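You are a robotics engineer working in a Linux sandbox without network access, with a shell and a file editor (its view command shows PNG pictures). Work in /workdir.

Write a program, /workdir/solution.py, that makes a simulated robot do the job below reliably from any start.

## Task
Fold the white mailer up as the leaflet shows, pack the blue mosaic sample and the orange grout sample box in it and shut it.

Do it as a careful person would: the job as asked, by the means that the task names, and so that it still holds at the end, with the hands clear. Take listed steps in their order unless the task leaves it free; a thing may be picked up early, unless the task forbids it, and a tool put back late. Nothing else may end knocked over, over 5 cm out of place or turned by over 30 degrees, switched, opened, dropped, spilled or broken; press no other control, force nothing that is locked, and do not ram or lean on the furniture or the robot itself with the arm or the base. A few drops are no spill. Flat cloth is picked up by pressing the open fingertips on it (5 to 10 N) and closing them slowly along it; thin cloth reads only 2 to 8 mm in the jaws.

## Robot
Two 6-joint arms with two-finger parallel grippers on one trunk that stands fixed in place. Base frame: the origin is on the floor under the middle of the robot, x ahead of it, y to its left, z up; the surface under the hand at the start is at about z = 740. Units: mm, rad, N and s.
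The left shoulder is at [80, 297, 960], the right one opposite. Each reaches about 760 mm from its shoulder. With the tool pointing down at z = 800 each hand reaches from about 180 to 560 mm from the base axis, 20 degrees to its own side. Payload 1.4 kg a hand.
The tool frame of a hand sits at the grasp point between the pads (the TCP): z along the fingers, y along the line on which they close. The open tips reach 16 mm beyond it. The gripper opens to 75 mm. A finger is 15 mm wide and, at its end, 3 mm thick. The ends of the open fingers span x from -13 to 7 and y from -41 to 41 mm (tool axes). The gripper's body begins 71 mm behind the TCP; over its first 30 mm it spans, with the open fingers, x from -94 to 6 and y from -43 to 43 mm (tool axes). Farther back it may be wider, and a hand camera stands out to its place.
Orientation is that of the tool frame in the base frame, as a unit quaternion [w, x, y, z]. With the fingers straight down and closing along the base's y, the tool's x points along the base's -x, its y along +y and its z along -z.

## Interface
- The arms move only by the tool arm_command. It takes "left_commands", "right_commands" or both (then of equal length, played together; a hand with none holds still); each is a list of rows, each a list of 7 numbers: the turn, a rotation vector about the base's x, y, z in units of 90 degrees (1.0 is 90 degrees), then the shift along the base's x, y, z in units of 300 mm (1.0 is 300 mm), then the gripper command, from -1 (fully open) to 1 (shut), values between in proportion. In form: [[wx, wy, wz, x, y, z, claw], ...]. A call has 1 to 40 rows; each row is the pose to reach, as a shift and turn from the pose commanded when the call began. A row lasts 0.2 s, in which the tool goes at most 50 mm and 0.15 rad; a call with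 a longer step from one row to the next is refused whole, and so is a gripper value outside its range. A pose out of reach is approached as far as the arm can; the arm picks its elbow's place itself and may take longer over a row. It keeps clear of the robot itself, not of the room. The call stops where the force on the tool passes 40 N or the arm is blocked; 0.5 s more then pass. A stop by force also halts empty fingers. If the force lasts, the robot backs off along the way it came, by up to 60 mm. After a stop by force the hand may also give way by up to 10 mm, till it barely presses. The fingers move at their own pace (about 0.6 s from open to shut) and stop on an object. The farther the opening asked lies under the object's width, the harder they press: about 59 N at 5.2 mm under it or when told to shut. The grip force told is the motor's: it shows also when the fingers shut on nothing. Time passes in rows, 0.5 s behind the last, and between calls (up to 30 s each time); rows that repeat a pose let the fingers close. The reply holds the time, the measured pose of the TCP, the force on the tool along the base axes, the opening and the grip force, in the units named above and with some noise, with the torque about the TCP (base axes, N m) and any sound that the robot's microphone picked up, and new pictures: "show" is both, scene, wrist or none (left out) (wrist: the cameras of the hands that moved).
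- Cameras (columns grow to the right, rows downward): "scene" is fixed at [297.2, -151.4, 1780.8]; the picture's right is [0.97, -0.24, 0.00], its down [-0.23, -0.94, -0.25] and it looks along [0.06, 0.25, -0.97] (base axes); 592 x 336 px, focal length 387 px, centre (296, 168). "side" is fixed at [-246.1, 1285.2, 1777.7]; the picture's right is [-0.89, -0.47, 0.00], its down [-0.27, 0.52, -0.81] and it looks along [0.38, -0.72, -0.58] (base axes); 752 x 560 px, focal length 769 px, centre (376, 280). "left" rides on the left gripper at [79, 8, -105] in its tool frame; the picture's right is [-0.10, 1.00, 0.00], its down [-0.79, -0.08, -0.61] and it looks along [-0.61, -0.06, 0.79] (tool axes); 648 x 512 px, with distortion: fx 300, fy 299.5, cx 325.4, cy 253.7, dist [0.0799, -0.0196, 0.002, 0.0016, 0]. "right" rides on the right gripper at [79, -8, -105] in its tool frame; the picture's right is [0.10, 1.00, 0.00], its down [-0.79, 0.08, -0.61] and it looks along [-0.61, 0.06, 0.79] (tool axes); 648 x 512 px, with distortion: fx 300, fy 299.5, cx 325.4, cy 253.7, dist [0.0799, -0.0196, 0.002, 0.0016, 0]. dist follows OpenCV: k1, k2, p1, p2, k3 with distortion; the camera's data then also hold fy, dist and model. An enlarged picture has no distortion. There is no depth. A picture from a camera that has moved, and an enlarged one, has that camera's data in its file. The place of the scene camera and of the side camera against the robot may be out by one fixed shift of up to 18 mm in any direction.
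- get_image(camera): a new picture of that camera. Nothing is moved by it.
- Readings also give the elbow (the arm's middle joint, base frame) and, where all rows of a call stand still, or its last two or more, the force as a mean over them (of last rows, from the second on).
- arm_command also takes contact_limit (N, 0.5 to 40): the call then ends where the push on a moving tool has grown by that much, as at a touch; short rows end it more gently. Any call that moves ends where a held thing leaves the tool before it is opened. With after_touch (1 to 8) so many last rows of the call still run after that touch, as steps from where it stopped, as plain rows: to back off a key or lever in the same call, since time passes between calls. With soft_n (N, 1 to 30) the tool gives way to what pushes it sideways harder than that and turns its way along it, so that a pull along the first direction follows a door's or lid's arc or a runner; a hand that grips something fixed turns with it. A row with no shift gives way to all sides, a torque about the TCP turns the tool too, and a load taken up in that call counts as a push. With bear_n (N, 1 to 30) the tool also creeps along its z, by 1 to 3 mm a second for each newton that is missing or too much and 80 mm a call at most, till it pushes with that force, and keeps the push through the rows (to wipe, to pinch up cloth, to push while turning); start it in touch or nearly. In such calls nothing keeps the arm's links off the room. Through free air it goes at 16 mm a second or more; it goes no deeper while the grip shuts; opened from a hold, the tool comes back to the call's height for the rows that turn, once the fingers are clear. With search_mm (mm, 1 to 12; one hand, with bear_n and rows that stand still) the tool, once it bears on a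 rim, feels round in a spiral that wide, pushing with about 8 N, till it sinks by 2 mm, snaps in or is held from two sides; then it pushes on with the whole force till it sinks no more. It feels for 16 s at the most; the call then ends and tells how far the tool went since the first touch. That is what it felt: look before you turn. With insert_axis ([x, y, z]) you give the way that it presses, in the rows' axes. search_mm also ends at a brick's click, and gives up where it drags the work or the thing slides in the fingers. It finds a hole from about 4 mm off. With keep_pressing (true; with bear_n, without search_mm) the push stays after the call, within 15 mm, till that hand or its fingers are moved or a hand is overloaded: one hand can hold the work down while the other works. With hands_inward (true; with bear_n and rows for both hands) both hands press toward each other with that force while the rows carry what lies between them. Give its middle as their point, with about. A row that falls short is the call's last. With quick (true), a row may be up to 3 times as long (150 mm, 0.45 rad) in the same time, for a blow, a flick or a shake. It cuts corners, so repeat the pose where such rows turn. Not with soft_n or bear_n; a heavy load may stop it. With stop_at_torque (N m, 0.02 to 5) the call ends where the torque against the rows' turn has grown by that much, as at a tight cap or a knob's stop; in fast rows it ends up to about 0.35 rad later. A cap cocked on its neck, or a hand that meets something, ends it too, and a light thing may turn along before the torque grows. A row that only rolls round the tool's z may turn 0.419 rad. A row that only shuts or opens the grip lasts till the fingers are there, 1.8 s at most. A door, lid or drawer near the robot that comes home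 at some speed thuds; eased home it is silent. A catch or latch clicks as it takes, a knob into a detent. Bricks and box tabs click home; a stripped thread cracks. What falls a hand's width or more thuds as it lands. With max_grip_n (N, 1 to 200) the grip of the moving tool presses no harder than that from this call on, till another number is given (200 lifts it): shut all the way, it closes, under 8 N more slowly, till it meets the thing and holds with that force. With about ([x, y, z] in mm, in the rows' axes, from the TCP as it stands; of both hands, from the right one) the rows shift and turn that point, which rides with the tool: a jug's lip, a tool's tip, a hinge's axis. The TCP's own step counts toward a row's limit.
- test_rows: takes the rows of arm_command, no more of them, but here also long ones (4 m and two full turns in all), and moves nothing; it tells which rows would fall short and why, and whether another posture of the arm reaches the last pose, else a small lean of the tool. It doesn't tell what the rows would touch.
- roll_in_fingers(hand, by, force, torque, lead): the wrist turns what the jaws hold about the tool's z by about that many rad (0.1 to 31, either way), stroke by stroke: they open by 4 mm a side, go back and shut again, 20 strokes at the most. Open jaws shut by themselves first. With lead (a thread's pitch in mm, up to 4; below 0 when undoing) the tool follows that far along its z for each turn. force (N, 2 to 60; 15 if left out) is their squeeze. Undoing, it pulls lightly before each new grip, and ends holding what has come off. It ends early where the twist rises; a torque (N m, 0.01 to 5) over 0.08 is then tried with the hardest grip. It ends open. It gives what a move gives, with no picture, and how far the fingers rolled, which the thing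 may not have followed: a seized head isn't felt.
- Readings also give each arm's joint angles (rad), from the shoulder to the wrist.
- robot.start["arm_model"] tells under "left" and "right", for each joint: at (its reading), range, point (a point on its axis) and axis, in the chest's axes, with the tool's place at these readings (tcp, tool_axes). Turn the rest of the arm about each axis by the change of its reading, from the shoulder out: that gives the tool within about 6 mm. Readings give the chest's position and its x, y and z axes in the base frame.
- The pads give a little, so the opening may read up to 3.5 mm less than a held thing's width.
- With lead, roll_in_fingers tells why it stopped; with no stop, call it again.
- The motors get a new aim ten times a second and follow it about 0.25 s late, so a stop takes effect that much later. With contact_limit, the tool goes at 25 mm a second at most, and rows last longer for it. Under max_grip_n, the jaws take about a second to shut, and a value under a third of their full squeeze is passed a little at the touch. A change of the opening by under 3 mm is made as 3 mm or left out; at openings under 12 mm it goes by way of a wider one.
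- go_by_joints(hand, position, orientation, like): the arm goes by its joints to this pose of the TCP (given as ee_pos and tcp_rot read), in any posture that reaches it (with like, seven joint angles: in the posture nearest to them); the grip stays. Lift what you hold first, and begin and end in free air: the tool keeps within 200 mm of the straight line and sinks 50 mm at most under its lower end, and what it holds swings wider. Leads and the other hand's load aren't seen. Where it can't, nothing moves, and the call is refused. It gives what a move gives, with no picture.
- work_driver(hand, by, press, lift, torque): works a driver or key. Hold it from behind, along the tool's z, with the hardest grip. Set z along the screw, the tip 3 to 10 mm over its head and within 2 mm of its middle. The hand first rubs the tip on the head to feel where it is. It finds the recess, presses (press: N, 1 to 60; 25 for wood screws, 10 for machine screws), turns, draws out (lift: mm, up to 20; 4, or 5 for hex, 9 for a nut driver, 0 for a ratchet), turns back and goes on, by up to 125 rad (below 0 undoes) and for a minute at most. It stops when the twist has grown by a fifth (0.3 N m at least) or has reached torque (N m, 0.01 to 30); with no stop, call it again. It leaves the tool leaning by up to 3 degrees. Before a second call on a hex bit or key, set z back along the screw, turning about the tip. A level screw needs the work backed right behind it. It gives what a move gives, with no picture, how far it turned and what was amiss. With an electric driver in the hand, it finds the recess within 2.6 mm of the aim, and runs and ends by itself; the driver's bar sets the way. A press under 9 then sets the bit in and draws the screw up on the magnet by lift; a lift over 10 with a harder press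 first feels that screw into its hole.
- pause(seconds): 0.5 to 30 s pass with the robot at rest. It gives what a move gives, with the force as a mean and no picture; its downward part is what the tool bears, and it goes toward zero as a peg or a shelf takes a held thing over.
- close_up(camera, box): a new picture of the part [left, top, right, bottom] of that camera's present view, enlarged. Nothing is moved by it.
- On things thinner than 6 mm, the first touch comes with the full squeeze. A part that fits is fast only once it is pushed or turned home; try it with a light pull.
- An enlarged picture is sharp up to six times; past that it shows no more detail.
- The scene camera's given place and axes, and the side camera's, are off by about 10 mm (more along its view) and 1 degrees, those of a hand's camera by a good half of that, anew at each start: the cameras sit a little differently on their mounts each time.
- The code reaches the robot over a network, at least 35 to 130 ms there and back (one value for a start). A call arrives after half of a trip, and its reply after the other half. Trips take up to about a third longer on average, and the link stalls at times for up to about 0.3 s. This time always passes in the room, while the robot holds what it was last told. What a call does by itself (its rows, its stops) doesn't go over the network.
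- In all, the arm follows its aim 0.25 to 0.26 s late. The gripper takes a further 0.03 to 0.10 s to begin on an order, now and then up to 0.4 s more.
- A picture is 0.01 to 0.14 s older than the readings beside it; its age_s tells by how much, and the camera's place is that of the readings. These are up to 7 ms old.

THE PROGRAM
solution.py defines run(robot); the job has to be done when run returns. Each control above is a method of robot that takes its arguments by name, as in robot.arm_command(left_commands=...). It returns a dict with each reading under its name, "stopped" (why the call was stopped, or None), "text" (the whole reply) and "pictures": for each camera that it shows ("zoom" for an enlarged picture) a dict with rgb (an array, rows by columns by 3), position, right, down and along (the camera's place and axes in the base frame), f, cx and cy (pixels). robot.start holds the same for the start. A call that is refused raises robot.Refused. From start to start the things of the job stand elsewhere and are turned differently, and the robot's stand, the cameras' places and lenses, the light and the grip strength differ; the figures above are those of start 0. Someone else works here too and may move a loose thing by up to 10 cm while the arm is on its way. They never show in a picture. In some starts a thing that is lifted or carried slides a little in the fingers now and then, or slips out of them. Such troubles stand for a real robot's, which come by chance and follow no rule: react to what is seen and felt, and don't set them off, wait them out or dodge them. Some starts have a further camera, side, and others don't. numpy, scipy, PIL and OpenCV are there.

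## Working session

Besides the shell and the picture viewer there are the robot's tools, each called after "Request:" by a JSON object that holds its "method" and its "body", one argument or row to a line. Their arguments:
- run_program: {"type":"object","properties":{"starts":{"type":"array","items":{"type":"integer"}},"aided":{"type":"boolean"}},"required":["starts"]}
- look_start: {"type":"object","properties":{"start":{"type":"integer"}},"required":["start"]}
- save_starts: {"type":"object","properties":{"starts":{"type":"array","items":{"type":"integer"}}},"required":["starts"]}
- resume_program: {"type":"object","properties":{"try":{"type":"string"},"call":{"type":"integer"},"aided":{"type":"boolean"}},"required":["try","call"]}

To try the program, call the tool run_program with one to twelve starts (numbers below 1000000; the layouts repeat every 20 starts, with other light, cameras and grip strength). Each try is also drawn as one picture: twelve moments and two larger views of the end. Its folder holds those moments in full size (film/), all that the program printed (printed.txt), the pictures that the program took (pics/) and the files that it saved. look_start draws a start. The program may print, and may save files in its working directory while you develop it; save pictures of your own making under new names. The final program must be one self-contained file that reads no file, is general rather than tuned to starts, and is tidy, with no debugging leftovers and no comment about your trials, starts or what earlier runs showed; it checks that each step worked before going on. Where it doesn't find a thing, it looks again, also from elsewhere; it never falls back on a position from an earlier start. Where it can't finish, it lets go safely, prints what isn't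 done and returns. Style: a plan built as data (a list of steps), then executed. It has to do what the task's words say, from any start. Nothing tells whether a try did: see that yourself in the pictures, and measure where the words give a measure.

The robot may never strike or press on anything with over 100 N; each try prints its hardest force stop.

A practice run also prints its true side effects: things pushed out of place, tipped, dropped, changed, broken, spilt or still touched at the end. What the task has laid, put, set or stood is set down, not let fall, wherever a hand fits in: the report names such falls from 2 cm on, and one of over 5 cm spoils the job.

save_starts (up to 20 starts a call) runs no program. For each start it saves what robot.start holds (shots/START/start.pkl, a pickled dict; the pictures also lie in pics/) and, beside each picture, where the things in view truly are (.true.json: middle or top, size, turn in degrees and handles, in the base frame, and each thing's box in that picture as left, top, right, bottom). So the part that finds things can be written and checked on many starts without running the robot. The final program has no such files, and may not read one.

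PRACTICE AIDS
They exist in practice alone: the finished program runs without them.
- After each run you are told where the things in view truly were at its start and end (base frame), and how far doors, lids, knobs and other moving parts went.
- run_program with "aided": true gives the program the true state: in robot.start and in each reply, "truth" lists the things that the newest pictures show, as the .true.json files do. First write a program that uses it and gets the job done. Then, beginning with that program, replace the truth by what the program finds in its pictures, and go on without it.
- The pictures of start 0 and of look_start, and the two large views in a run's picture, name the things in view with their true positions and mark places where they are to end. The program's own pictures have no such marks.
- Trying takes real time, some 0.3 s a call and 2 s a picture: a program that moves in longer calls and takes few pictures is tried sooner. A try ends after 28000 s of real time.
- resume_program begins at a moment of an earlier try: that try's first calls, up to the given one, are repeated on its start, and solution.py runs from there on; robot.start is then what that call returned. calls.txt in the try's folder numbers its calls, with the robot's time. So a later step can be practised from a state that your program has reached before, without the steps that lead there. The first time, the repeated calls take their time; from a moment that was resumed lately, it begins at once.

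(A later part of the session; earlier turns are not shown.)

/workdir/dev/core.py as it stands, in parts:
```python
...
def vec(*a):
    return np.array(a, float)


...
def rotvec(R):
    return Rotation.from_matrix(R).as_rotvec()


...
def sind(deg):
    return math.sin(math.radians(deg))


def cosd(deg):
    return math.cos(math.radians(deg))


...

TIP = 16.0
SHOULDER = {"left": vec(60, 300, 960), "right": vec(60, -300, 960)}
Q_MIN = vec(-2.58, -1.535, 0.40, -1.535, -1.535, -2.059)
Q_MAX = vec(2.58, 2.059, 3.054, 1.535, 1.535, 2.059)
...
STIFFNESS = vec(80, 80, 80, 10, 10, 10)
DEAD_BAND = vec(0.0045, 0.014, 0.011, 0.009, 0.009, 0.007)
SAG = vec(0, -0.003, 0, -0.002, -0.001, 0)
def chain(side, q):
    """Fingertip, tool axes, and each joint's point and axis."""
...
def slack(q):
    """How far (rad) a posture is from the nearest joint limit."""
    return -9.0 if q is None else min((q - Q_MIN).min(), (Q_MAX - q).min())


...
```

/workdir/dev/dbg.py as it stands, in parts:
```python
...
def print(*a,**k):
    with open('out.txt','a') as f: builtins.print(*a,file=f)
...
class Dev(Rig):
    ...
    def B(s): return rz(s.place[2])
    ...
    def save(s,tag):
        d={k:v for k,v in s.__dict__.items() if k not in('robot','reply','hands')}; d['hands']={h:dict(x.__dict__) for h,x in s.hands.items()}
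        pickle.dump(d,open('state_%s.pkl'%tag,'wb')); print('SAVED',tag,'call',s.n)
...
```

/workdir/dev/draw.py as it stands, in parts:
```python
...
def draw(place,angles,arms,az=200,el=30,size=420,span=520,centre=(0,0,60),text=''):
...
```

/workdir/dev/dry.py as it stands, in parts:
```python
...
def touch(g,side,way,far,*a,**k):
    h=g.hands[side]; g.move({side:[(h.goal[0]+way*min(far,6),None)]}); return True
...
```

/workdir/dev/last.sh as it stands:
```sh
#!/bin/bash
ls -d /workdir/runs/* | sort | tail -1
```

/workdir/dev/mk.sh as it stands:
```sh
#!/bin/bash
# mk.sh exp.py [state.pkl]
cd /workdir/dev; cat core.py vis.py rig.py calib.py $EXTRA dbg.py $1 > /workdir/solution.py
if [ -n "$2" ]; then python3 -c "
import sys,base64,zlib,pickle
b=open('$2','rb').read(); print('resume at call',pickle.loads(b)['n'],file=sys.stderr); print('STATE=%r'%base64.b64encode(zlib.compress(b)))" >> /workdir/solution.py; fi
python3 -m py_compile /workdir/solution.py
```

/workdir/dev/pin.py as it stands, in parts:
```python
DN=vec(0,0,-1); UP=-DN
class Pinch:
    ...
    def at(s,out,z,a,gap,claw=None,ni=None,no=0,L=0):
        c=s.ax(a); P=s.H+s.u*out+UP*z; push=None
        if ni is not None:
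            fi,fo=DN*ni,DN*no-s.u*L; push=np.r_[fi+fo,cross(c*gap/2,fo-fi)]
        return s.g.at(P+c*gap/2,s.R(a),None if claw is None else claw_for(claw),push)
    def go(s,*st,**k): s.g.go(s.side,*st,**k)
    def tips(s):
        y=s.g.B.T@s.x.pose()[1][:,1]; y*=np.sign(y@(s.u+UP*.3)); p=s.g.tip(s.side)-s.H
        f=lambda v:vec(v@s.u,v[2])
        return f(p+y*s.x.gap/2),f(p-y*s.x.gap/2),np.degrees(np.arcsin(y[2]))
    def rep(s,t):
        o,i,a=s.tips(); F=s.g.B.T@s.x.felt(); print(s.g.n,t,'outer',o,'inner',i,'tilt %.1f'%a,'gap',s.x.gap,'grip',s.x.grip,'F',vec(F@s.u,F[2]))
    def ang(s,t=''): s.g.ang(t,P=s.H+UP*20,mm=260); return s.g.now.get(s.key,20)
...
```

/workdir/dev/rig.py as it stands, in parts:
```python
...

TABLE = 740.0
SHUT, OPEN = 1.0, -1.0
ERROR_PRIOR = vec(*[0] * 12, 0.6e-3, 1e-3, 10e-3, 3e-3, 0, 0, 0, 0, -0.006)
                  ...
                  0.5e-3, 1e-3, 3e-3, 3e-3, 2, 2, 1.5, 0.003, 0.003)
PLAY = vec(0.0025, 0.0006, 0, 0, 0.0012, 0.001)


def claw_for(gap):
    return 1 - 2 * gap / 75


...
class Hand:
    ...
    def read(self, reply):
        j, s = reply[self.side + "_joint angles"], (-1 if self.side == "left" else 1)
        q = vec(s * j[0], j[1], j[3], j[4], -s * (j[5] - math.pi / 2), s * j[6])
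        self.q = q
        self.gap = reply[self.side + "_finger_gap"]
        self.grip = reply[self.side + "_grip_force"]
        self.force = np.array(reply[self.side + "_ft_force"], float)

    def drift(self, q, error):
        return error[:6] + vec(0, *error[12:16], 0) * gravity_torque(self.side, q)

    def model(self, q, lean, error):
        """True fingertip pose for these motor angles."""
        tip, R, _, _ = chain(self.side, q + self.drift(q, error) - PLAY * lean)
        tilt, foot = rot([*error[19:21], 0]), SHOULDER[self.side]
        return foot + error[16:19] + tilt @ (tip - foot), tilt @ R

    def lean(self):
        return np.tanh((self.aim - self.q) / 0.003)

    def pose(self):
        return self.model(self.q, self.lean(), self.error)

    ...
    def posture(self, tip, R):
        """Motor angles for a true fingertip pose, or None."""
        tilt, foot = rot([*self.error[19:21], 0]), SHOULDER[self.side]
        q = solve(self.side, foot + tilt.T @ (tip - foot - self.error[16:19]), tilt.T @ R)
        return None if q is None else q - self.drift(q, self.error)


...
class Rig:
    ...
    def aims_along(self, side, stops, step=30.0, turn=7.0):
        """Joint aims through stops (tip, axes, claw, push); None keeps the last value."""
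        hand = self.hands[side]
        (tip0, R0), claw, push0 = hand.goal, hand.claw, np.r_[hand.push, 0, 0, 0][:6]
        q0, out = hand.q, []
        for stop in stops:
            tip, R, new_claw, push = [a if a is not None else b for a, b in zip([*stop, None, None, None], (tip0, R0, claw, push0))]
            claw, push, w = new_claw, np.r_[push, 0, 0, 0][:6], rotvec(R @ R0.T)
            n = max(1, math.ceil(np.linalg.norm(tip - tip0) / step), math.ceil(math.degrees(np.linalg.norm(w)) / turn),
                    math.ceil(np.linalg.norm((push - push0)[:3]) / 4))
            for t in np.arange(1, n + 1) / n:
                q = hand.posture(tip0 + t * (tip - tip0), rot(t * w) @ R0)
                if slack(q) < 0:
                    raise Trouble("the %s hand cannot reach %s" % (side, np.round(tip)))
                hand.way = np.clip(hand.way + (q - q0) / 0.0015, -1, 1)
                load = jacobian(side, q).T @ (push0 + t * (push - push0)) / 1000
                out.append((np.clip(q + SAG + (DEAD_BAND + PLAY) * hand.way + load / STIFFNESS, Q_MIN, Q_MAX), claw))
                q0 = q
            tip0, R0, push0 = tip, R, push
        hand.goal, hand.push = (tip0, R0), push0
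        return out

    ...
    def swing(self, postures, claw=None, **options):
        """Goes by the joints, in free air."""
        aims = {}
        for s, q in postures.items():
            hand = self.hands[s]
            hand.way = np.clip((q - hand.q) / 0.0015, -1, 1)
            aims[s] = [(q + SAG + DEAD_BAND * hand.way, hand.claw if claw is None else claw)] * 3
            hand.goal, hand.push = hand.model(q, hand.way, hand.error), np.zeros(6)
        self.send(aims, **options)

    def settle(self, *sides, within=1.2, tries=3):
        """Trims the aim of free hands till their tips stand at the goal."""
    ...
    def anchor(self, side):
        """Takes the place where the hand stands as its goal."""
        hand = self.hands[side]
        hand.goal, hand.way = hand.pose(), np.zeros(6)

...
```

```bash
cd /workdir/dev; cat box.py; cat draw.py; cat an10.py; cat e13.py; cat e14.py; cat dry.py; cat lg.py; cat mont.py
```

```text
# ---------------------------------------------------------------- the mailer as hinged panels

def mailer_panels():
    """name: (parent, a point of its crease, the way from the crease to its far edge, outline on the flat blank)."""
    def band(a, b, half):
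        return [(a, -half), (b, -half), (b, half), (a, half)]

    panels = {"floor": (None, (0, 0), (1, 0), band(-64, 64, 103)),
              "front": ("floor", (-64, 0), (-1, 0), band(-126.7, -64, 100)),
              "back": ("floor", (64, 0), (1, 0), band(64, 127, 100)),
              "lid": ("back", (127, 0), (1, 0), band(127, 251, 92)),
              "flap": ("lid", (251, 0), (1, 0), [(251, -87.5), (296, -87.5), (309.5, -73), (309.5, 73), (296, 87.5), (251, 87.5)])}
    ear = [(70, 100), (125, 100), (122.5, 135), (110.2, 159.5), (70, 159.5)]
    wing = [(129.5, 92), (245, 92), (227.5, 146), (183, 146), (165.8, 136.3), (147.5, 122.6), (135.2, 109.5)]
    for side, s in (("left", 1), ("right", -1)):
        for name, parent, crease, outline in (
                ("front ear", "front", 100, [(-x, y) for x, y in ear]), ("back ear", "back", 100, ear), ("wing", "lid", 92, wing),
                ("outer", "floor", 103, [(-65.5, 103), (65.5, 103), (65.5, 166), (-65.5, 166)]),
                ("top", side + " outer", 166, [(-62, 166), (62, 166), (62, 173), (-62, 173)]),
                ("inner", side + " top", 173, [(-61.5, 173), (61.5, 173), (58.2, 233.6), (-58.2, 233.6)])):
            panels[side + " " + name] = (parent, (0, s * crease), (0, s), [(x, s * y) for x, y in outline])
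    return panels


PANELS = mailer_panels()
UP, DOWN = vec(0, 0, 1), vec(0, 0, -1)


def folded(angles):
    """Each panel's turn and shift from the flat blank, in the mailer's frame."""
    frames = {"floor": (np.eye(3), np.zeros(3))}
    for name, (parent, point, way, _) in PANELS.items():
        if parent:
            R0, t0 = frames[parent]
            R, p = rot(cross(vec(*way, 0), UP) * math.radians(angles.get(name, 0))), vec(*point, 1.5)
            frames[name] = R0 @ R, t0 + R0 @ (p - R @ p)
    return frames


def half_planes(outline):
    P = np.array(outline, float)
    N = (np.roll(P, -1, 0) - P)[:, ::-1] * [1, -1]
    N *= np.sign(((P - P.mean(0)) * N).sum(1))[:, None] / np.linalg.norm(N, axis=1)[:, None]
    return N, (N * P).sum(1)


BORDERS = {name: half_planes(panel[3]) for name, panel in PANELS.items()}


def panel_distance(name, frame_, points):
    Q = (points - frame_[1]) @ frame_[0]
    N, d = BORDERS[name]
    beside, above = (Q[:, :2] @ N.T - d).max(1), np.abs(Q[:, 2] - 1.5) - 1.5
    return np.hypot(np.maximum(beside, 0), np.maximum(above, 0)) + np.minimum(np.maximum(beside, above), 0)


# ---------------------------------------------------------------- the robot as balls

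def beads(a, b, radius, count):
    return np.column_stack([np.linspace(a, b, count), np.full(count, radius)])


def finger_balls():
    balls = []
    for depth in (1.5, 4, 7, 10, 14, 18, 23, 28, 34, 41, 49, 58, 68):
        r = np.interp(depth, (0, 16, 36, 56, 66), (3, 6, 12, 22, 27)) / 2
        back = np.interp(depth, (0, 16, 36, 51, 66), (-6, -20, -41, -58, -96))
        balls.append(beads((back + r, r, -depth), (6 - r, r, -depth), r, math.ceil((6 - back) / r / 1.7)))
    return np.vstack(balls)


FINGER = finger_balls()
PALM = np.vstack([beads((-82, y, -96), (-6, y, -96), 14, 5) for y in (-30, -10, 10, 30)]
                 + [beads((-44, 0, -125), (-44, 0, -200), 29, 5), beads((0, 0, -134), (65, 0, -134), 7, 6)])


def arm_balls(side, q, gap):
    """Balls (x, y, z, radius) that fill the hand and the arm; the two fingers come first."""
    tip, R, P, A = chain(side, q)
    finger = FINGER + [0, gap / 2, 0, 0]
    tool = np.vstack([finger, finger * [1, -1, 1, 1], PALM, [85, 8 if side == "left" else -8, -134, 22]])
    tool[:, :3] = tip + tool[:, :3] @ R.T
    return np.vstack([tool, beads(P[4] - 20 * A[4], P[4] + 65 * A[4], 30, 5),
                      beads(P[3], 0.6 * P[3] + 0.4 * P[4] + 40 * A[4], 32, 3), beads(P[3], P[2], 32, 9)])


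def block_distance(points, low, high):
    d = np.maximum(vec(*low) - points, points - vec(*high))
    return np.linalg.norm(np.maximum(d, 0), axis=1) + np.minimum(d.max(1), 0)
# offline drawing of mailer + arms (painter's algorithm)
def draw(place,angles,arms,az=200,el=30,size=420,span=520,centre=(0,0,60),text=''):
    O,B=vec(place[0],place[1],TABLE),rz(place[2]); im=np.full((size,size,3),(120,160,190),np.uint8)
    v=vec(cosd(az)*cosd(el),sind(az)*cosd(el),sind(el)); r=unit(cross(UP,v)) if el<89 else vec(-sind(az),cosd(az),0); u=cross(v,r); k=size/span; c=vec(*centre)
    px=lambda P:np.column_stack([(P-c)@r*k+size/2,size/2-(P-c)@u*k]); items=[]
    for n,(R,t) in folded(angles).items():
        o=np.array(PANELS[n][3],float); N,d=BORDERS[n]; lo,hi=o.min(0),o.max(0)
        G=np.stack(np.meshgrid(np.arange(lo[0],hi[0]+.1,1.2/k),np.arange(lo[1],hi[1]+.1,1.2/k)),-1).reshape(-1,2); e=(G@N.T-d).max(1); G,e=G[e<=0],e[e<=0]
        P=np.column_stack([G,np.full(len(G),1.5)])@R.T+t; sh=170+80*abs(R[:,2]@unit([.3,.5,.8]))
        items.append((P,np.where(e[:,None]>-1.5/k,60,sh)*np.ones(3)))
    for side,(q,gap) in arms.items():
        for *p,rad in arm_balls(side,q,gap):
            p=B.T@(vec(*p)-O); g=np.arange(-rad,rad+.01,.9/k); a,b=[x.ravel() for x in np.meshgrid(g,g)]; m=a*a+b*b<=rad*rad; a,b=a[m],b[m]; h=np.sqrt(rad*rad-a*a-b*b)
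            items.append((p+a[:,None]*r+b[:,None]*u+h[:,None]*v,(0.45+0.55*h/rad)[:,None]*(vec(200,90,60) if side=='left' else vec(60,90,200))))
    P=np.vstack([i[0] for i in items]); C=np.vstack([i[1] for i in items]); o=np.argsort(P@v); uv=px(P[o]).astype(int); C=C[o]
    zb=np.full((size,size),-1e9); z=(P@v)[o]
    for du,dv in((0,0),(1,0),(0,1),(1,1)):
        w=uv+[du,dv]; m=((w>=0)&(w<size)).all(1); m[m]&=z[m]>zb[w[m,1],w[m,0]]; im[w[m,1],w[m,0]]=C[m]; zb[w[m,1],w[m,0]]=z[m]
    cv2.putText(im,text,(4,14),0,.45,(0,0,0),1); return im
def sheet(ims,cols=4,out='/tmp/m.png'):
    ims=ims+[ims[0]*0]*(-len(ims)%cols); cv2.imwrite(out,np.vstack([np.hstack(ims[i:i+cols]) for i in range(0,len(ims),cols)]))
exec(''.join(open(f).read() for f in('core.py','box.py','draw.py')))
A={'front':66,'back':66,'left front ear':66,'left back ear':66,'right front ear':66,'right back ear':66}
R=frame([0,-.66,-.75],[-1,0,0]); q=solve('left',vec(397,145+80,740+45),R)
sheet([draw((397,145,0),A,{},150,30),draw((397,145,0),{**A,'left outer':90,'left top':45,'left inner':45,'left front ear':90,'left back ear':90},{'left':(q,66)},170,15),draw((397,145,0),{**A,'left outer':90,'left front ear':90,'left back ear':90},{},270,0,span=250)],3)
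DN=vec(0,0,-1)
def exp(g):
    X=-90; x=g.hands['left']
    def RL(a): return frame([0,sind(a),-cosd(a)],[-1,0,0])
    def u(a): return vec(0,cosd(a),sind(a))
    def mid(P,a,gap): return vec(*P)+u(a)*gap/2   # P inner tip
    def W(ni,no,a=0,gap=75):
        return np.r_[0,0,-ni-no,cross(-u(a)*gap/2,vec(0,0,-ni))+cross(u(a)*gap/2,vec(0,0,-no))]
    def tips():
        y=g.B.T@x.pose()[1][:,1]; y*=np.sign(y[1]); return g.tip('left')+y*x.gap/2,g.tip('left')-y*x.gap/2,np.degrees(np.arcsin(y[2]))
    def rep(t):
        o,i,a=tips(); print(g.n,t,'outer',o,'inner',i,'tilt %.1f'%a,'gap',x.gap,'grip',x.grip,'F',g.B.T@x.felt())
    A=-2.5; c=66
    g.swing({'left':x.posture(*g.at(mid([X,97,70],A,c),RL(A))[:2])},claw_for(c))
    g.go('left',g.at(mid([X,97,12],A,c))); g.settle('left'); rep('hover')
    g.touch('left',DN,15,4); rep('touch')
    g.go('left',g.at(None,push=W(22,3,0,c))); rep('press'); g.save('a')
    while x.grip<2 and c>55:
        c-=3.2; g.go('left',g.at(None,claw=claw_for(c)),rest=3); rep('close')
    L=vec(0,-6,0,0,0,0)
    g.go('left',g.at(None,push=W(24,2,0,c)+L)); rep('lean')
    if x.grip<10: c-=3.2; g.go('left',g.at(None,claw=claw_for(c)),rest=3); rep('close')
    P=tips()[1]
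    for a in range(1,60,4):
        g.go('left',g.at(mid(P,a,x.gap),RL(a),push=W(22,-0.5,a,x.gap)+L+[0,0,0,6*x.gap/2*sind(a),0,0]),turn=1.5); rep('a%d'%a)
        if a%12==1: g.ang(P=(-60,100,20),mm=250)
        if x.grip<.7: break
    g.ang(P=(-60,100,20),mm=250); g.save('b')
    g.go('left',g.at(None,claw=OPEN),rest=3); g.ang(P=(-60,100,20),mm=250); g.call('pause',seconds=10); g.ang(P=(-60,100,20),mm=250)
DN=vec(0,0,-1)
def exp(g):
    X=-90; x=g.hands['left']
    def RL(a): return frame([0,sind(a),-cosd(a)],[-1,0,0])
    def u(a): return vec(0,cosd(a),sind(a))
    def mid(P,a,gap): return vec(*P)+u(a)*gap/2   # P inner tip
    def W(ni,no,a=0,gap=75):
        return np.r_[0,0,-ni-no,cross(-u(a)*gap/2,vec(0,0,-ni))+cross(u(a)*gap/2,vec(0,0,-no))]
    def tips():
        y=g.B.T@x.pose()[1][:,1]; y*=np.sign(y[1]); return g.tip('left')+y*x.gap/2,g.tip('left')-y*x.gap/2,np.degrees(np.arcsin(y[2]))
    def rep(t):
        o,i,a=tips(); print(g.n,t,'outer',o,'inner',i,'tilt %.1f'%a,'gap',x.gap,'grip',x.grip,'F',g.B.T@x.felt())
    def ang(t=''): g.ang(t,P=(-60,100,20),mm=250); return g.now.get('LFE',16)
    g.go('left',g.at(None,claw=claw_for(70),push=W(6,0,36,70)),rest=2)
    P=vec(X,98,3.5); c=70; th=16
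    for cyc in range(3):
        g.go('left',g.at(mid(P,0,70),RL(0),claw=claw_for(70),push=W(6,0,0,70)),turn=4); rep('back'); th=ang()
        c=60*cosd(th)+1.5*sind(th)+2+3
        g.go('left',g.at(mid(P,0,c),RL(0),claw=claw_for(c),push=W(15,0,0,c)),rest=2)
        if th<35:
          while x.grip<4:
            c-=3.2; g.go('left',g.at(mid(P,0,c),claw=claw_for(c)),rest=2)
          rep('grip'); ang()
          for a in range(10,51,10):
            g.go('left',g.at(mid(P,a,x.gap),RL(a),push=W(14,-0.5,a,x.gap)),turn=2)
            if x.grip<3: c-=3.2; g.go('left',g.at(mid(P,a,c),claw=claw_for(c)),rest=2)
          rep('rolled'); ang()
          for a in (40,30,20,10): g.go('left',g.at(mid(P,a,x.gap),RL(a),push=W(10,0,a,x.gap)),turn=4)
        else:
          g.save('c')
          while c>0:
            c=max(c-7,0); g.go('left',g.at(mid(P,0,c),claw=claw_for(c)),rest=1,max_grip_n=200); rep('c'); 
          ang()
          for a in range(10,61,10):
            g.go('left',g.at(mid(P+[0,0,a/20],a,x.gap),RL(a),push=W(6,0,a,x.gap)),turn=3); rep('a%d'%a); ang()
          g.save('d')
          g.go('left',*[g.at(mid(P+[0,0,a/20],a,x.gap),RL(a),push=W(3,0,a,x.gap)) for a in (50,40,30,20,10,0)],turn=4); ang()
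          g.go('left',g.at(mid(P,0,70),claw=claw_for(70)),rest=2); ang(); g.call('pause',seconds=20); ang()
          break
# dry run of solution.py (with STATE) on an ideal robot: catches reach errors and bugs
import sys,os,importlib.util,numpy as np,time
os.makedirs('/tmp/dry',exist_ok=True); os.chdir('/tmp/dry')
if os.path.exists('out.txt'): os.remove('out.txt')
sp=importlib.util.spec_from_file_location('solution','/workdir/solution.py'); S=importlib.util.module_from_spec(sp); sp.loader.exec_module(S)
class Fake:
    start={}
    def __getattr__(s,n): return lambda **k: {'text':'','stopped':None,'pictures':{}}
sys.path.insert(0,'/workdir/dev')
def seg(a,b,r,n): return [(*(np.array(a)+(np.array(b)-np.array(a))*t),r) for t in np.linspace(0,1,n)]
src=open('/workdir/dev/an7.py').read(); ns=dict(S.__dict__,seg=seg); exec(src[src.index('def balls'):src.index("if __name__")],ns)
def send(g,aims,**o):
    g.n+=1; n=max(map(len,aims.values())); last={s:h.aim for s,h in g.hands.items()}; wp=wh=99
    for k in range(n):
        nxt={s:(aims[s][min(k,len(aims[s])-1)][0] if s in aims else last[s]) for s in last}
        m=1+int(max(np.abs(nxt[s]-last[s]).max() for s in last)/0.08)
        for t in np.arange(1,m+1)/m:
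            B={s:ns['balls'](s,last[s]+t*(nxt[s]-last[s]),g.hands[s].gap)[0] for s in last}; a,b=B.values()
            wp=min(wp,min(ns['boxd'](B[s],S.vec(-100,-450,795),S.vec(160,450,860)).min() for s in aims))
            wh=min(wh,(np.linalg.norm(a[:,None,:3]-b[None,:,:3],axis=2)-a[:,None,3]-b[None,:,3]).min())
        last=nxt
    if wp<15 or wh<12: print('call',g.n,'platform %.0f hands %.0f'%(wp,wh))
    for s,a in aims.items():
        h=g.hands[s]; h.aim,h.claw=a[-1]; h.gap=37.5*(1-h.claw); h.q=h.posture(*h.goal); h.aim=h.q.copy(); h.grip=5
def touch(g,side,way,far,*a,**k):
    h=g.hands[side]; g.move({side:[(h.goal[0]+way*min(far,6),None)]}); return True
S.Rig.send=send; S.Rig.touch=touch; S.MOCK=True
t=time.time(); S.run(Fake()); o=open('out.txt').read() if os.path.exists('out.txt') else ''
print(o if len(sys.argv)>1 else o[-400:] if ('Error' in o or 'Trouble' in o) else 'dry ok %.1fs'%(time.time()-t))
# lg.py run state hand first last : tip (box frame) of aim and of measured, per arm_command
import sys,pickle,numpy as np
src=''.join(open('/workdir/dev/'+f).read() for f in('core.py','vis.py','rig.py')); exec(src); np.set_printoptions(precision=1,suppress=True,linewidth=200)
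d=pickle.load(open(sys.argv[2],'rb')); L=pickle.load(open(sys.argv[1]+'/log.pkl','rb')); s=sys.argv[3]
h=Hand.__new__(Hand); h.__dict__.update(d['hands'][s]); O=vec(*d['place'][:2],740); B=rz(d['place'][2])
for i in range(int(sys.argv[4]),min(len(L),int(sys.argv[5]))):
    h.q,h.aim,F,T=L[i][s]; print(L[i].get('n',i),'is',B.T@(h.pose()[0]-O),'aim',B.T@(h.model(h.aim,0,h.error)[0]-O),'lag',(h.aim-h.q)*1e3,'F',B.T@F)
import sys,cv2,numpy as np,glob
# mont.py out cols width files...
out,cols,w=sys.argv[1],int(sys.argv[2]),int(sys.argv[3]); ims=[]
for f in sys.argv[4:]:
    im=cv2.imread(f); im=cv2.resize(im,(w,int(im.shape[0]*w/im.shape[1])),interpolation=cv2.INTER_AREA if w<im.shape[1] else cv2.INTER_CUBIC)
    cv2.putText(im,f.split('/')[-1][:-4],(4,14),0,0.45,(0,255,255),1); ims.append(im)
rows=[]
for i in range(0,len(ims),cols):
    r=ims[i:i+cols]; h=max(x.shape[0] for x in r); R=np.zeros((h,w*cols,3),np.uint8)
    for k,x in enumerate(r): R[:x.shape[0],k*w:k*w+w]=x
    rows.append(R)
cv2.imwrite(out,np.vstack(rows))
```

View /workdir/start0/pics/000_side.png

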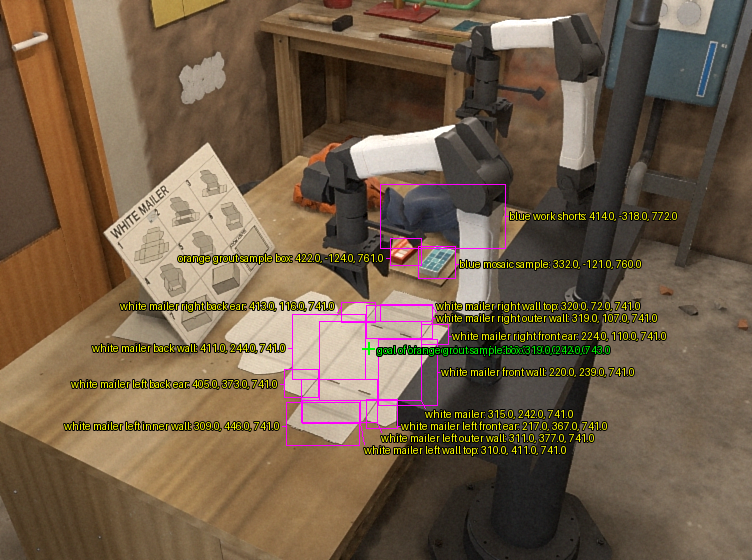

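```bash
cd /workdir/dev; cat ../runs/036*/out.txt | tail -20; cat ../runs/035*/out.txt | tail -30
python3 - <<'E'
import re
s=open('rig.py').read()
s=s.replace('''    def model(self, q, lean, error):
        """True fingertip pose for these motor angles."""
        tip, R, _, _ = chain(self.side, q + self.drift(q, error) - PLAY * lean)''','''    def model(self, q, give, error):
        """True fingertip pose for these motor angles."""
        tip, R, _, _ = chain(self.side, q + self.drift(q, error) - give)''')
s=s.replace('''        return np.tanh((self.aim - self.q) / 0.003)
''','''        """How far the links trail their motors, by play and by bending under a push."""
        lag = self.aim - self.q
        return PLAY * np.tanh(lag / 0.003) + FLEX * (lag - np.clip(lag, SAG - DEAD_BAND, SAG + DEAD_BAND))
''')
s=s.replace("PLAY = vec(0.0025, 0.0006, 0, 0, 0.0012, 0.001)\n","PLAY = vec(0.0025, 0.0006, 0, 0, 0.0012, 0.001)\nFLEX = vec(0.06, 0.06, 0.07, 0.08, 0.06, 0.06)\n")
s=s.replace("load / STIFFNESS, Q_MIN","load * (1 + FLEX) / STIFFNESS, Q_MIN")
s=s.replace("hand.model(q, hand.way, hand.error)","hand.model(q, PLAY * hand.way, hand.error)")
s=s.replace("TABLE = 740.0\n","")
open('rig.py','w').write(s)
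c=open('core.py').read().replace("TIP = 16.0\n","TIP = 16.0\nTABLE = 740.0\n"); open('core.py','w').write(c)
E
python3 an10.py; cat an7.py | sed -n 1,30p; cat an9.py
```

```text
92   open box (array([0., 0., 0.]), 742.0, 0) LFE=93
21 0 162.6
96   open box (array([0., 0., 0.]), 742.0, 0) LFE=74
21 0 170.5
100   open box (array([0., 0., 0.]), 742.0, 0) LFE=74
21 0 178.3
104   open box (array([0., 0., 0.]), 742.0, 0) LFE=74
21 0 186.1
108   open box (array([0., 0., 0.]), 742.0, 0) LFE=74
21 0 194.0
112   open box (array([0., 0., 0.]), 742.0, 0) LFE=74
21 60 201.8
118   open box (array([0., 0., 0.]), 742.0, 0) LFE=74
21 120 270.8
126   open box (array([0., 0., 0.]), 742.0, 0) LFE=74
21 240 400.9
138   open box (array([0., 0., 0.]), 742.0, 0) LFE=74
140 later box (array([0., 0., 0.]), 742.0, 0) LFE=74
142 later box (array([0., 0., 0.]), 742.0, 0) LFE=74
144 free box (array([0., 0., 0.]), 742.0, 0) LFE=74
91 shut 0 0 box (array([0., 0., 0.]), 742.0, 0) LFE=92
93   open box (array([0., 0., 0.]), 742.0, 0) LFE=47
96 shut 0 0 box (array([0., 0., 0.]), 742.0, 0) LFE=92
98   open box (array([0., 0., 0.]), 742.0, 0) LFE=50
101 shut 0 30 box (array([0., 0., 0.]), 742.0, 0) LFE=92
104   open box (array([0., 0., 0.]), 742.0, 0) LFE=53
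107 shut 21 0 box (array([0., 0., 0.]), 742.0, 0) LFE=113
109   open box (array([0., 0., 0.]), 742.0, 0) LFE=60
112 shut 21 0 box (array([0., 0., 0.]), 742.0, 0) LFE=112
114   open box (array([0., 0., 0.]), 742.0, 0) LFE=62
117 shut 21 30 box (array([0., 0., 0.]), 742.0, 0) LFE=113
120   open box (array([0., 0., 0.]), 742.0, 0) LFE=66
122 later box (array([0., 0., 0.]), 742.0, 0) LFE=66
124 later box (array([0., 0., 0.]), 742.0, 0) LFE=66
126 free box (array([0., 0., 0.]), 742.0, 0) LFE=66
import pickle,numpy as np
from core import *
np.set_printoptions(precision=1,suppress=True,linewidth=170)
D=pickle.load(open('../runs/026_start3/probe.pkl','rb'))
def seg(a,b,r,n): return [(*(np.array(a)+(np.array(b)-np.array(a))*t),r) for t in np.linspace(0,1,n)]
def balls(side,q,gap):
    tip,R,P,A=chain(side,q); T=[];N=[]
    def add(name,L,tool=True):
        for *p,r in L: T.append((*(tip+R@p if tool else p),r)); N.append(name)
    for s in(1,-1):
        h=gap/2
        add('fing',[(0,s*(h+2),-6,7),(-6,s*(h+3),-18,12),(-8,s*(h+6),-36,14),(-27,s*(h+6),-36,12),(-10,s*(h+11),-56,15),(-35,s*(h+11),-56,15),(-60,s*(h+11),-60,14),(-82,s*(h+12),-68,14)])
        add('body',seg((-82,s*31,-88),(-6,s*31,-88),14,4))
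    add('body',seg((-82,0,-88),(-6,0,-88),14,4))
    add('motor',seg((-44,0,-120),(-44,0,-200),29,5))
    add('cam',[(85,8 if side=='left' else -8,-134,16)]); add('stalk',seg((0,0,-134),(65,0,-134),7,4))
    add('j5a',seg(P[4]+A[4]*25,P[4]+A[4]*65,30,3),False)
    add('j5b',seg(P[4]-A[4]*10,P[4]-A[4]*20,30,2),False)
    add('wrist',seg(P[3],P[3]+(P[4]-P[3])*.4+A[4]*40,32,3),False)
    add('fore',seg(P[3],P[2],32,8),False)
    return np.array(T),np.array(N)
def boxd(B,lo,hi):
    d=np.maximum(lo-B[:,:3],B[:,:3]-hi); return np.linalg.norm(np.maximum(d,0),axis=1)+np.minimum(d.max(1),0)-B[:,3]
if __name__=='__main__':
  S=[];AA=[]
  for k,W,bad,_ in D:
    gap=75 if k%2 else 0
    for s in W:
        rows,t=bad[s]
        for i in range(1,36):
exec(''.join(open(f).read() for f in('core.py',)))
np.set_printoptions(precision=2,suppress=True,linewidth=200)
def RR(u,a,tau,flip):
    n=vec(0,0,1); h=cross(u,n); c=u*cosd(a)+n*sind(a); z=u*sind(a)-n*cosd(a)
    z=z*cosd(tau)+h*sind(tau); return frame(z,cross(c,z)*flip)
for C in ((397,145),(400,60),(350,100)):
  print(C)
  for name,H,u in (('front',(-64,0),vec(-1,0,0)),('back',(64,0),vec(1,0,0)),('left',(0,170),vec(0,1,0)),('right',(0,-170),vec(0,-1,0))):
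    for side in SHOULDER:
        best=[]
        for s in (-60,0,60):
            for tau in range(-40,41,10):
                for flip in (1,-1):
                    P=vec(C[0]+H[0],C[1]+H[1],743)+cross(u,vec(0,0,1))*s; amax=-9
                    for a in range(0,75,5):
                        R=RR(u,a,tau,flip)
                        if slack(solve(side,P,R))<0.08: break
                        amax=a
                    best.append((amax,-abs(tau),s,tau,flip))
        best.sort(reverse=True); print('  ',name,side,[b[:1]+b[2:] for b in best[:4]])
```

View /tmp/m.png

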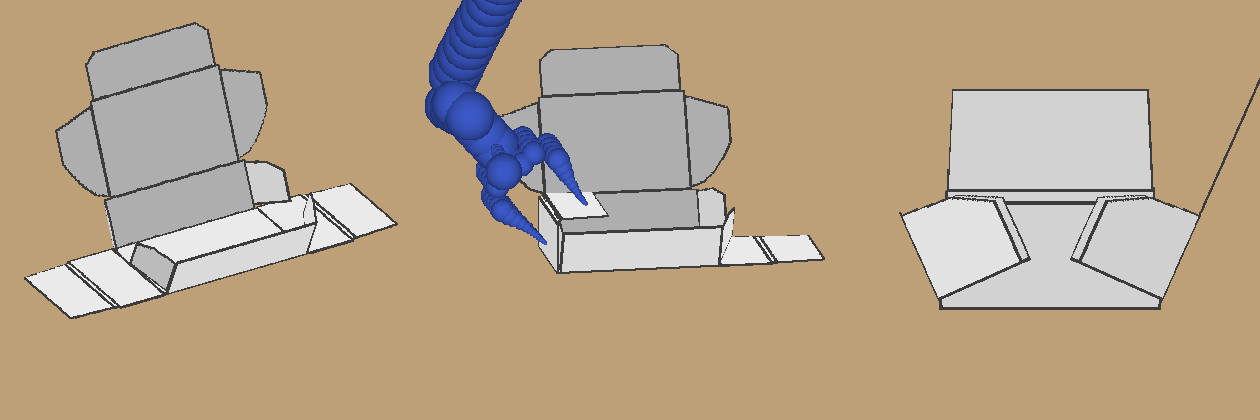

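```bash
cd /workdir/dev; cat > e17.py <<'E'
def exp(g):
    x=g.hands['left']
    g.go('left',g.at(None,claw=OPEN,push=vec(0,0,0)),rest=2)
    g.anchor('left'); p=g.tip('left'); g.go('left',g.at(p+[0,10,60]))
    g.ang('free',P=(-60,100,20),mm=250,adopt=True); g.save('a')
    best=[]
    for tau in range(-40,41,10):
        for flip in (1,-1):
            P=Pinch(g,'left',(-64,126,0),(-1,0,0),53,tau,flip,'FW'); top=-9
            for a in range(-5,80,5):
                if slack(x.posture(*P.at(3,5,a,55)[:2]))<0.1: break
                top=a
            best.append((top,tau,flip))
    print(best)
E
./mk.sh "pin.py e17.py" ../runs/033_start3/state_b.pkl; python3 dry.py 1
```

```text
53 free box None 
SAVED a call 53
[(45, -40, 1), (40, -40, -1), (45, -30, 1), (40, -30, -1), (45, -20, 1), (45, -20, -1), (45, -10, 1), (45, -10, -1), (45, 0, 1), (45, 0, -1), (40, 10, 1), (40, 10, -1), (40, 20, 1), (40, 20, -1), (40, 30, 1), (40, 30, -1), (-9, 40, 1), (40, 40, -1)]
resume at call 50
```

```bash
cd /workdir/dev; cat > e17.py <<'E'
def exp(g):
    x=g.hands['left']
    g.go('left',g.at(None,claw=OPEN,push=vec(0,0,0)),rest=2)
    g.anchor('left'); p=g.tip('left'); g.go('left',g.at(p+[0,10,60]))
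    g.ang('free',P=(-60,100,20),mm=250,adopt=True); g.save('a')
    P=Pinch(g,'left',(-64,127,0),(-1,0,0),53,0,-1,'FW'); A=-3
    R=x.pose()[1]; 
    if np.linalg.norm(rotvec(g.B@P.R(0)@R.T))>np.pi/2+.3: P.flip=1
    g.swing({'left':x.posture(*P.at(-3,60,A,70)[:2])},claw_for(70))
    P.go(P.at(-3,14,A,70)); g.settle('left'); g.touch('left',DN,15,4); P.rep('touch'); P.ang()
    o,z=P.tips()[1]
    P.go(P.at(5,z,A,54,claw=40,ni=4),rest=3,max_grip_n=40); P.rep('grip'); P.ang()
    o,z=P.tips()[1]
    for a in range(5,46,10):
        d=a-A; P.go(P.at(o*cosd(d)-3*sind(d),z-3+3*cosd(d)+o*sind(d),a,x.gap,ni=12,no=-6),turn=2.5); P.rep('a%d'%a); P.ang()
    g.save('b')
    P.go(g.at(None,claw=claw_for(70),push=vec(0,0,0)),rest=2); P.ang('rest'); g.save('c')
E
./mk.sh "pin.py e17.py" ../runs/033_start3/state_b.pkl; python3 dry.py
```

```text
dry ok 0.1sresume at call 50
```

Request:
{"method": "resume_program", "body": {
  "try": "033_start3",
  "call": 50,
  "aided": true
}}

```text
start 3: the program ran to its end; ended at 126 s after 30 calls; force stops 0; side effects: none; picture: runs/038_start3/film.png
truly, at the start (base frame, mm): white mailer middle [397.0, 145.0, 741.0], turned -91.0 degrees; blue mosaic sample middle [439.0, -185.0, 760.0], turned -83.0 degrees; white mailer inside top [401.0, 145.0, 743.0], turned -91.0 degrees; orange grout sample box middle [528.0, -176.0, 761.0], turned -88.0 degrees; white mailer front wall middle [302.0, 147.0, 741.0], turned to 0.0 degrees (shut 90.0, open 0.0); white mailer left front ear middle [305.0, 275.0, 741.0], turned to -0.0 degrees (shut 90.0, open 0.0); white mailer left outer wall middle [400.0, 280.0, 741.0], turned to 0.0 degrees (shut 90.0, open 0.0); white mailer left wall top middle [400.0, 314.0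, 741.0], turned to 0.0 degrees (shut 90.0, open 0.0); white mailer back wall middle [493.0, 143.0, 741.0], turned to -0.0 degrees (shut 90.0, open 0.0); white mailer left back ear middle [494.0, 271.0, 741.0], turned to 0.0 degrees (shut 90.0, open 0.0); white mailer right front ear middle [300.0, 18.0, 741.0], turned to -0.0 degrees (shut 90.0, open 0.0); white mailer left inner wall middle [401.0, 349.0, 741.0], turned to 0.0 degrees (shut 90.0, open 0.0); white mailer right outer wall middle [394.0, 10.0, 741.0], turned to 0.0 degrees (shut 90.0, open 0.0); blue work shorts middle [514.0, -368.0, 772.0], its own corners (two of the hem, then the upper outer ends) [[554.0, -320.0, 741.0], [444.0, -340.0, 741.0], [427.0, -317.0, 766.0], [557.0, -277.0, 745.0]], the middle of its top edge [429.0, -360.0, 785.0], 20% lying open; white mailer right wall top middle [393.0, -25.0, 741.0], turned to 0.0 degrees (shut 90.0, open 0.0); white mailer right back ear middle [489.0, 14.0, 741.0], turned to 0.0 degrees (shut 90.0, open 0.0)
truly, at the end (base frame, mm): white mailer middle [395.0, 146.0, 742.0], turned -91.0 degrees; blue mosaic sample middle [439.0, -185.0, 760.0], turned -83.0 degrees; white mailer inside top [399.0, 146.0, 743.0], turned -91.0 degrees; orange grout sample box middle [528.0, -176.0, 761.0], turned -88.0 degrees; white mailer left front ear middle [307.0, 274.0, 759.0], turned to 15.6 degrees (shut 90.0, open 0.0); white mailer left outer wall middle [397.0, 281.0, 742.0], turned to -0.0 degrees (shut 90.0, open 0.0); white mailer left wall top middle [397.0, 315.0, 742.0], turned to 0.0 degrees (shut 90.0, open 0.0); white mailer left inner wall middle [398.0, 350.0, 742.0], turned to 0.0 degrees (shut 90.0, open 0.0); white mailer front wall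 middle [302.0, 147.0, 752.0], turned to 19.8 degrees (shut 90.0, open 0.0); white mailer left back ear middle [491.0, 273.0, 742.0], turned to 0.0 degrees (shut 90.0, open 0.0); white mailer back wall middle [491.0, 144.0, 742.0], turned to -0.0 degrees (shut 90.0, open 0.0); white mailer right front ear middle [301.0, 18.0, 752.0], turned to 0.0 degrees (shut 90.0, open 0.0); white mailer left lid wing middle [587.0, 259.0, 742.0], turned to 0.0 degrees (shut 90.0, open 0.0); white mailer right outer wall middle [393.0, 11.0, 742.0], turned to 0.0 degrees (shut 90.0, open 0.0); white mailer lid middle [584.0, 143.0, 741.0], turned to 0.0 degrees (shut 90.0, open 0.0); white mailer right wall top middle [393.0, -24.0, 742.0], turned to 0.0 degrees (shut 90.0, open 0.0)
truly, parts that move: white mailer front wall turns from 90 (shut) to 0 (open) degrees: 0 at the start, 0 to 48.1 on the way, 19.8 at the end; white mailer left front ear turns from 90 (shut) to 0 (open) degrees: -0 at the start, -0 to 40.9 on the way, 15.6 at the end; white mailer left outer wall turns from 90 (shut) to 0 (open) degrees: 0 at the start, 0 to 0 on the way, -0 at the end; white mailer left wall top turns from 90 (shut) to 0 (open) degrees: 0 at the start, 0 to 0 on the way, 0 at the end; white mailer back wall turns from 90 (shut) to 0 (open) degrees: -0 at the start, -0 to -0 on the way, -0 at the end; white mailer left back ear turns from 90 (shut) to 0 (open) degrees: 0 at the start, 0 to 0 on the way, 0 at the end; white mailer right front ear turns from 90 (shut) to 0 (open) degrees: -0 at the start, -0 to -0 on the way, 0 at the end; white mailer left inner wall turns from 90 (shut) to 0 (open) degrees: 0 at the start, 0 to 0 on the way, 0 at the end
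```

```bash
cd /workdir; cat $(dev/last.sh)/out.txt; ls $(dev/last.sh)/pics | head -30
```

```text
53 free box (array([0., 0., 0.]), 742.0, 0) LFE=16
SAVED a call 53
65 touch outer [66.8  1.5] inner [-3.2  5.2] tilt -3.0 gap 70.1 grip 0.3 F [-1.2 -6.3]
66  box (array([0., 0., 0.]), 742.0, 0) LFE=16
67 grip outer [61.8  1.8] inner [6.7 4.7] tilt -3.0 gap 55.2 grip 35.5 F [1.3 0.5]
68  box (array([-3.,  0.,  0.]), 742.0, 0) LFE=16
69 a5 outer [62.3  9.7] inner [7.4 4.4] tilt 5.5 gap 55.2 grip 35.2 F [ 2.  -5.4]
70  box (array([-3.,  0.,  0.]), 741.0, 0) FW=8 LFE=15
71 a15 outer [60.7 19.3] inner [7.7 4.7] tilt 15.5 gap 55.0 grip 35.3 F [ 1.8 -4.4]
72  box (array([-3.,  0.,  0.]), 742.0, 0) FW=18 LFE=15
73 a25 outer [55.9 28.9] inner [6.2 5.3] tilt 25.4 gap 55.0 grip 35.1 F [ 1.5 -4.5]
74  box (array([-3.,  0.,  0.]), 741.0, 0) FW=28 LFE=15
75 a35 outer [50.6 38. ] inner [6.1 5.7] tilt 35.9 gap 55.0 grip 35.4 F [ 1.1 -4.8]
76  box (array([-3.,  0.,  0.]), 741.0, 0) FW=39 LFE=15
77 a45 outer [44.2 44.6] inner [5.5 5.5] tilt 45.3 gap 55.0 grip 34.7 F [ 0.5 -3.8]
78  box (array([-3.,  0.,  0.]), 741.0, 0) FW=48 LFE=15
SAVED b call 78
80 rest box (array([-2.,  0.,  0.]), 742.0, 0) FW=20 LFE=16
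SAVED c call 80
068_zoom.json
068_zoom.png
071_zoom.json
071_zoom.png
086_zoom.json
086_zoom.png
088_zoom.json
088_zoom.png
091_zoom.json
091_zoom.png
093_zoom.json
093_zoom.png
095_zoom.json
095_zoom.png
097_zoom.json
097_zoom.png
100_zoom.json
100_zoom.png
102_zoom.json
102_zoom.png
```

```bash
cd /workdir/dev
cat > e18.py <<'E'
def exp(g):
    x=g.hands['left']
    P=Pinch(g,'left',(-64,127,0),(-1,0,0),53,0,-1,'FW'); A=-3
    if np.linalg.norm(rotvec(g.B@P.R(45)@x.pose()[1].T))>np.pi/2: P.flip=1
    g.ang(adopt=True)
    for cyc in range(3):
        P.go(P.at(-2,6,A,70,claw=70),turn=5); g.settle('left'); g.touch('left',DN,8,4); P.rep('touch'); th=P.ang()
        o,z=P.tips()[1]; w=53*cosd(th-A)+2
        P.go(P.at(0,z,A,w if th<28 else 20,claw=0,ni=8),rest=3,max_grip_n=200); P.rep('grip'); t2=P.ang()
        o,z=P.tips()[1]
        for a in range(15,46,10):
            d=a-A; P.go(P.at(o*cosd(d)-3*sind(d),z-3+3*cosd(d)+o*sind(d),a,x.gap,ni=8),turn=3); P.rep('a%d'%a); P.ang()
        g.save('b%d'%cyc)
        if x.gap<10:
            P.go(P.at(0,z,0,x.gap,ni=5),turn=4); P.ang('back')
            P.go(P.at(-2,z,0,70,claw=70,ni=0),rest=2)
        else: P.go(g.at(None,claw=claw_for(70),push=vec(0,0,0)),rest=2)
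        g.ang('rest',adopt=True); g.save('c%d'%cyc)
        if g.now['FW']>50: break
E
./mk.sh "pin.py e18.py" ../runs/038_start3/state_c.pkl; python3 dry.py
```

```text
 None 
93 a45 outer [14.8 16.6] inner [14.8 16.6] tilt 45.0 gap 0.0 grip 5 F [ 0.2 -0.1]
94  box None 
SAVED b0 call 94
96 back box None 
98 rest box None 
SAVED c0 call 98
Traceback (most recent call last):
  File "/workdir/solution.py", line 565, in run
    try: exp(g)
         ~~~^^^
  File "/workdir/solution.py", line 622, in exp
    if g.now['FW']>50: break
       ~~~~~^^^^^^
KeyError: 'FW'

resume at call 80
```

Request:
{"method": "resume_program", "body": {
  "try": "038_start3",
  "call": 80,
  "aided": true
}}

```text
start 3: the program ran to its end; ended at 149 s after 24 calls; force stops 1, the hardest at 40 N; side effects: sample mailer left front ear is still touched; sample mailer left side is still touched; picture: runs/039_start3/film.png
truly, at the start (base frame, mm): white mailer middle [397.0, 145.0, 741.0], turned -91.0 degrees; blue mosaic sample middle [439.0, -185.0, 760.0], turned -83.0 degrees; white mailer inside top [401.0, 145.0, 743.0], turned -91.0 degrees; orange grout sample box middle [528.0, -176.0, 761.0], turned -88.0 degrees; white mailer front wall middle [302.0, 147.0, 741.0], turned to 0.0 degrees (shut 90.0, open 0.0); white mailer left front ear middle [305.0, 275.0, 741.0], turned to -0.0 degrees (shut 90.0, open 0.0); white mailer left outer wall middle [400.0, 280.0, 741.0], turned to 0.0 degrees (shut 90.0, open 0.0); white mailer left wall top middle [400.0, 314.0, 741.0], turned to 0.0 degrees (shut 90.0, open 0.0); white mailer back wall middle [493.0, 143.0, 741.0], turned to -0.0 degrees (shut 90.0, open 0.0); white mailer left back ear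 middle [494.0, 271.0, 741.0], turned to 0.0 degrees (shut 90.0, open 0.0); white mailer right front ear middle [300.0, 18.0, 741.0], turned to -0.0 degrees (shut 90.0, open 0.0); white mailer left inner wall middle [401.0, 349.0, 741.0], turned to 0.0 degrees (shut 90.0, open 0.0); white mailer right outer wall middle [394.0, 10.0, 741.0], turned to 0.0 degrees (shut 90.0, open 0.0); blue work shorts middle [514.0, -368.0, 772.0], its own corners (two of the hem, then the upper outer ends) [[554.0, -320.0, 741.0], [444.0, -340.0, 741.0], [427.0, -317.0, 766.0], [557.0, -277.0, 745.0]], the middle of its top edge [429.0, -360.0, 785.0], 20% lying open; white mailer right wall top middle [393.0, -25.0, 741.0], turned to 0.0 degrees (shut 90.0, open 0.0); white mailer right back ear middle [489.0, 14.0, 741.0], turned to 0.0 degrees (shut 90.0, open 0.0)
truly, at the end (base frame, mm): white mailer middle [394.0, 152.0, 742.0], turned -86.0 degrees; blue mosaic sample middle [439.0, -185.0, 760.0], turned -83.0 degrees; white mailer inside top [398.0, 152.0, 743.0], turned -86.0 degrees; orange grout sample box middle [528.0, -176.0, 761.0], turned -88.0 degrees; white mailer left front ear middle [319.0, 275.0, 772.0], turned to 2.9 degrees (shut 90.0, open 0.0); white mailer left outer wall middle [384.0, 286.0, 742.0], turned to -0.3 degrees (shut 90.0, open 0.0); white mailer left wall top middle [382.0, 321.0, 742.0], turned to 1.0 degrees (shut 90.0, open 0.0); white mailer left inner wall middle [379.0, 355.0, 742.0], turned to 0.2 degrees (shut 90.0, open 0.0); white mailer front wall middle [328.0, 146.0, 773.0], turned to 84.4 degrees (shut 90.0, open 0.0); white mailer left back ear middle [479.0, 287.0, 742.0], turned to 0.5 degrees (shut 90.0, open 0.0); white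 mailer back wall middle [490.0, 159.0, 742.0], turned to -0.0 degrees (shut 90.0, open 0.0); white mailer left lid wing middle [576.0, 281.0, 742.0], turned to 0.4 degrees (shut 90.0, open 0.0); white mailer right front ear middle [338.0, 18.0, 772.0], turned to -0.0 degrees (shut 90.0, open 0.0); white mailer right outer wall middle [405.0, 17.0, 742.0], turned to 0.1 degrees (shut 90.0, open 0.0); white mailer lid middle [583.0, 166.0, 742.0], turned to 0.0 degrees (shut 90.0, open 0.0); white mailer right back ear middle [498.0, 30.0, 742.0], turned to 1.0 degrees (shut 90.0, open 0.0)
truly, parts that move: white mailer front wall turns from 90 (shut) to 0 (open) degrees: 0 at the start, 0 to 84.4 on the way, 84.4 at the end; white mailer left front ear turns from 90 (shut) to 0 (open) degrees: -0 at the start, -0 to 40.9 on the way, 2.9 at the end; white mailer left outer wall turns from 90 (shut) to 0 (open) degrees: 0 at the start, -4.6 to 0 on the way, -0.3 at the end; white mailer left wall top turns from 90 (shut) to 0 (open) degrees: 0 at the start, 0 to 3.5 on the way, 1 at the end; white mailer back wall turns from 90 (shut) to 0 (open) degrees: -0 at the start, -0.1 to -0 on the way, -0 at the end; white mailer left back ear turns from 90 (shut) to 0 (open) degrees: 0 at the start, 0 to 0.5 on the way, 0.5 at the end; white mailer right front ear turns from 90 (shut) to 0 (open) degrees: -0 at the start, -0 to -0 on the way, -0 at the end; white mailer left inner wall turns from 90 (shut) to 0 (open) degrees: 0 at the start, 0 to 0.3 on the way, 0.2 at the end
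```

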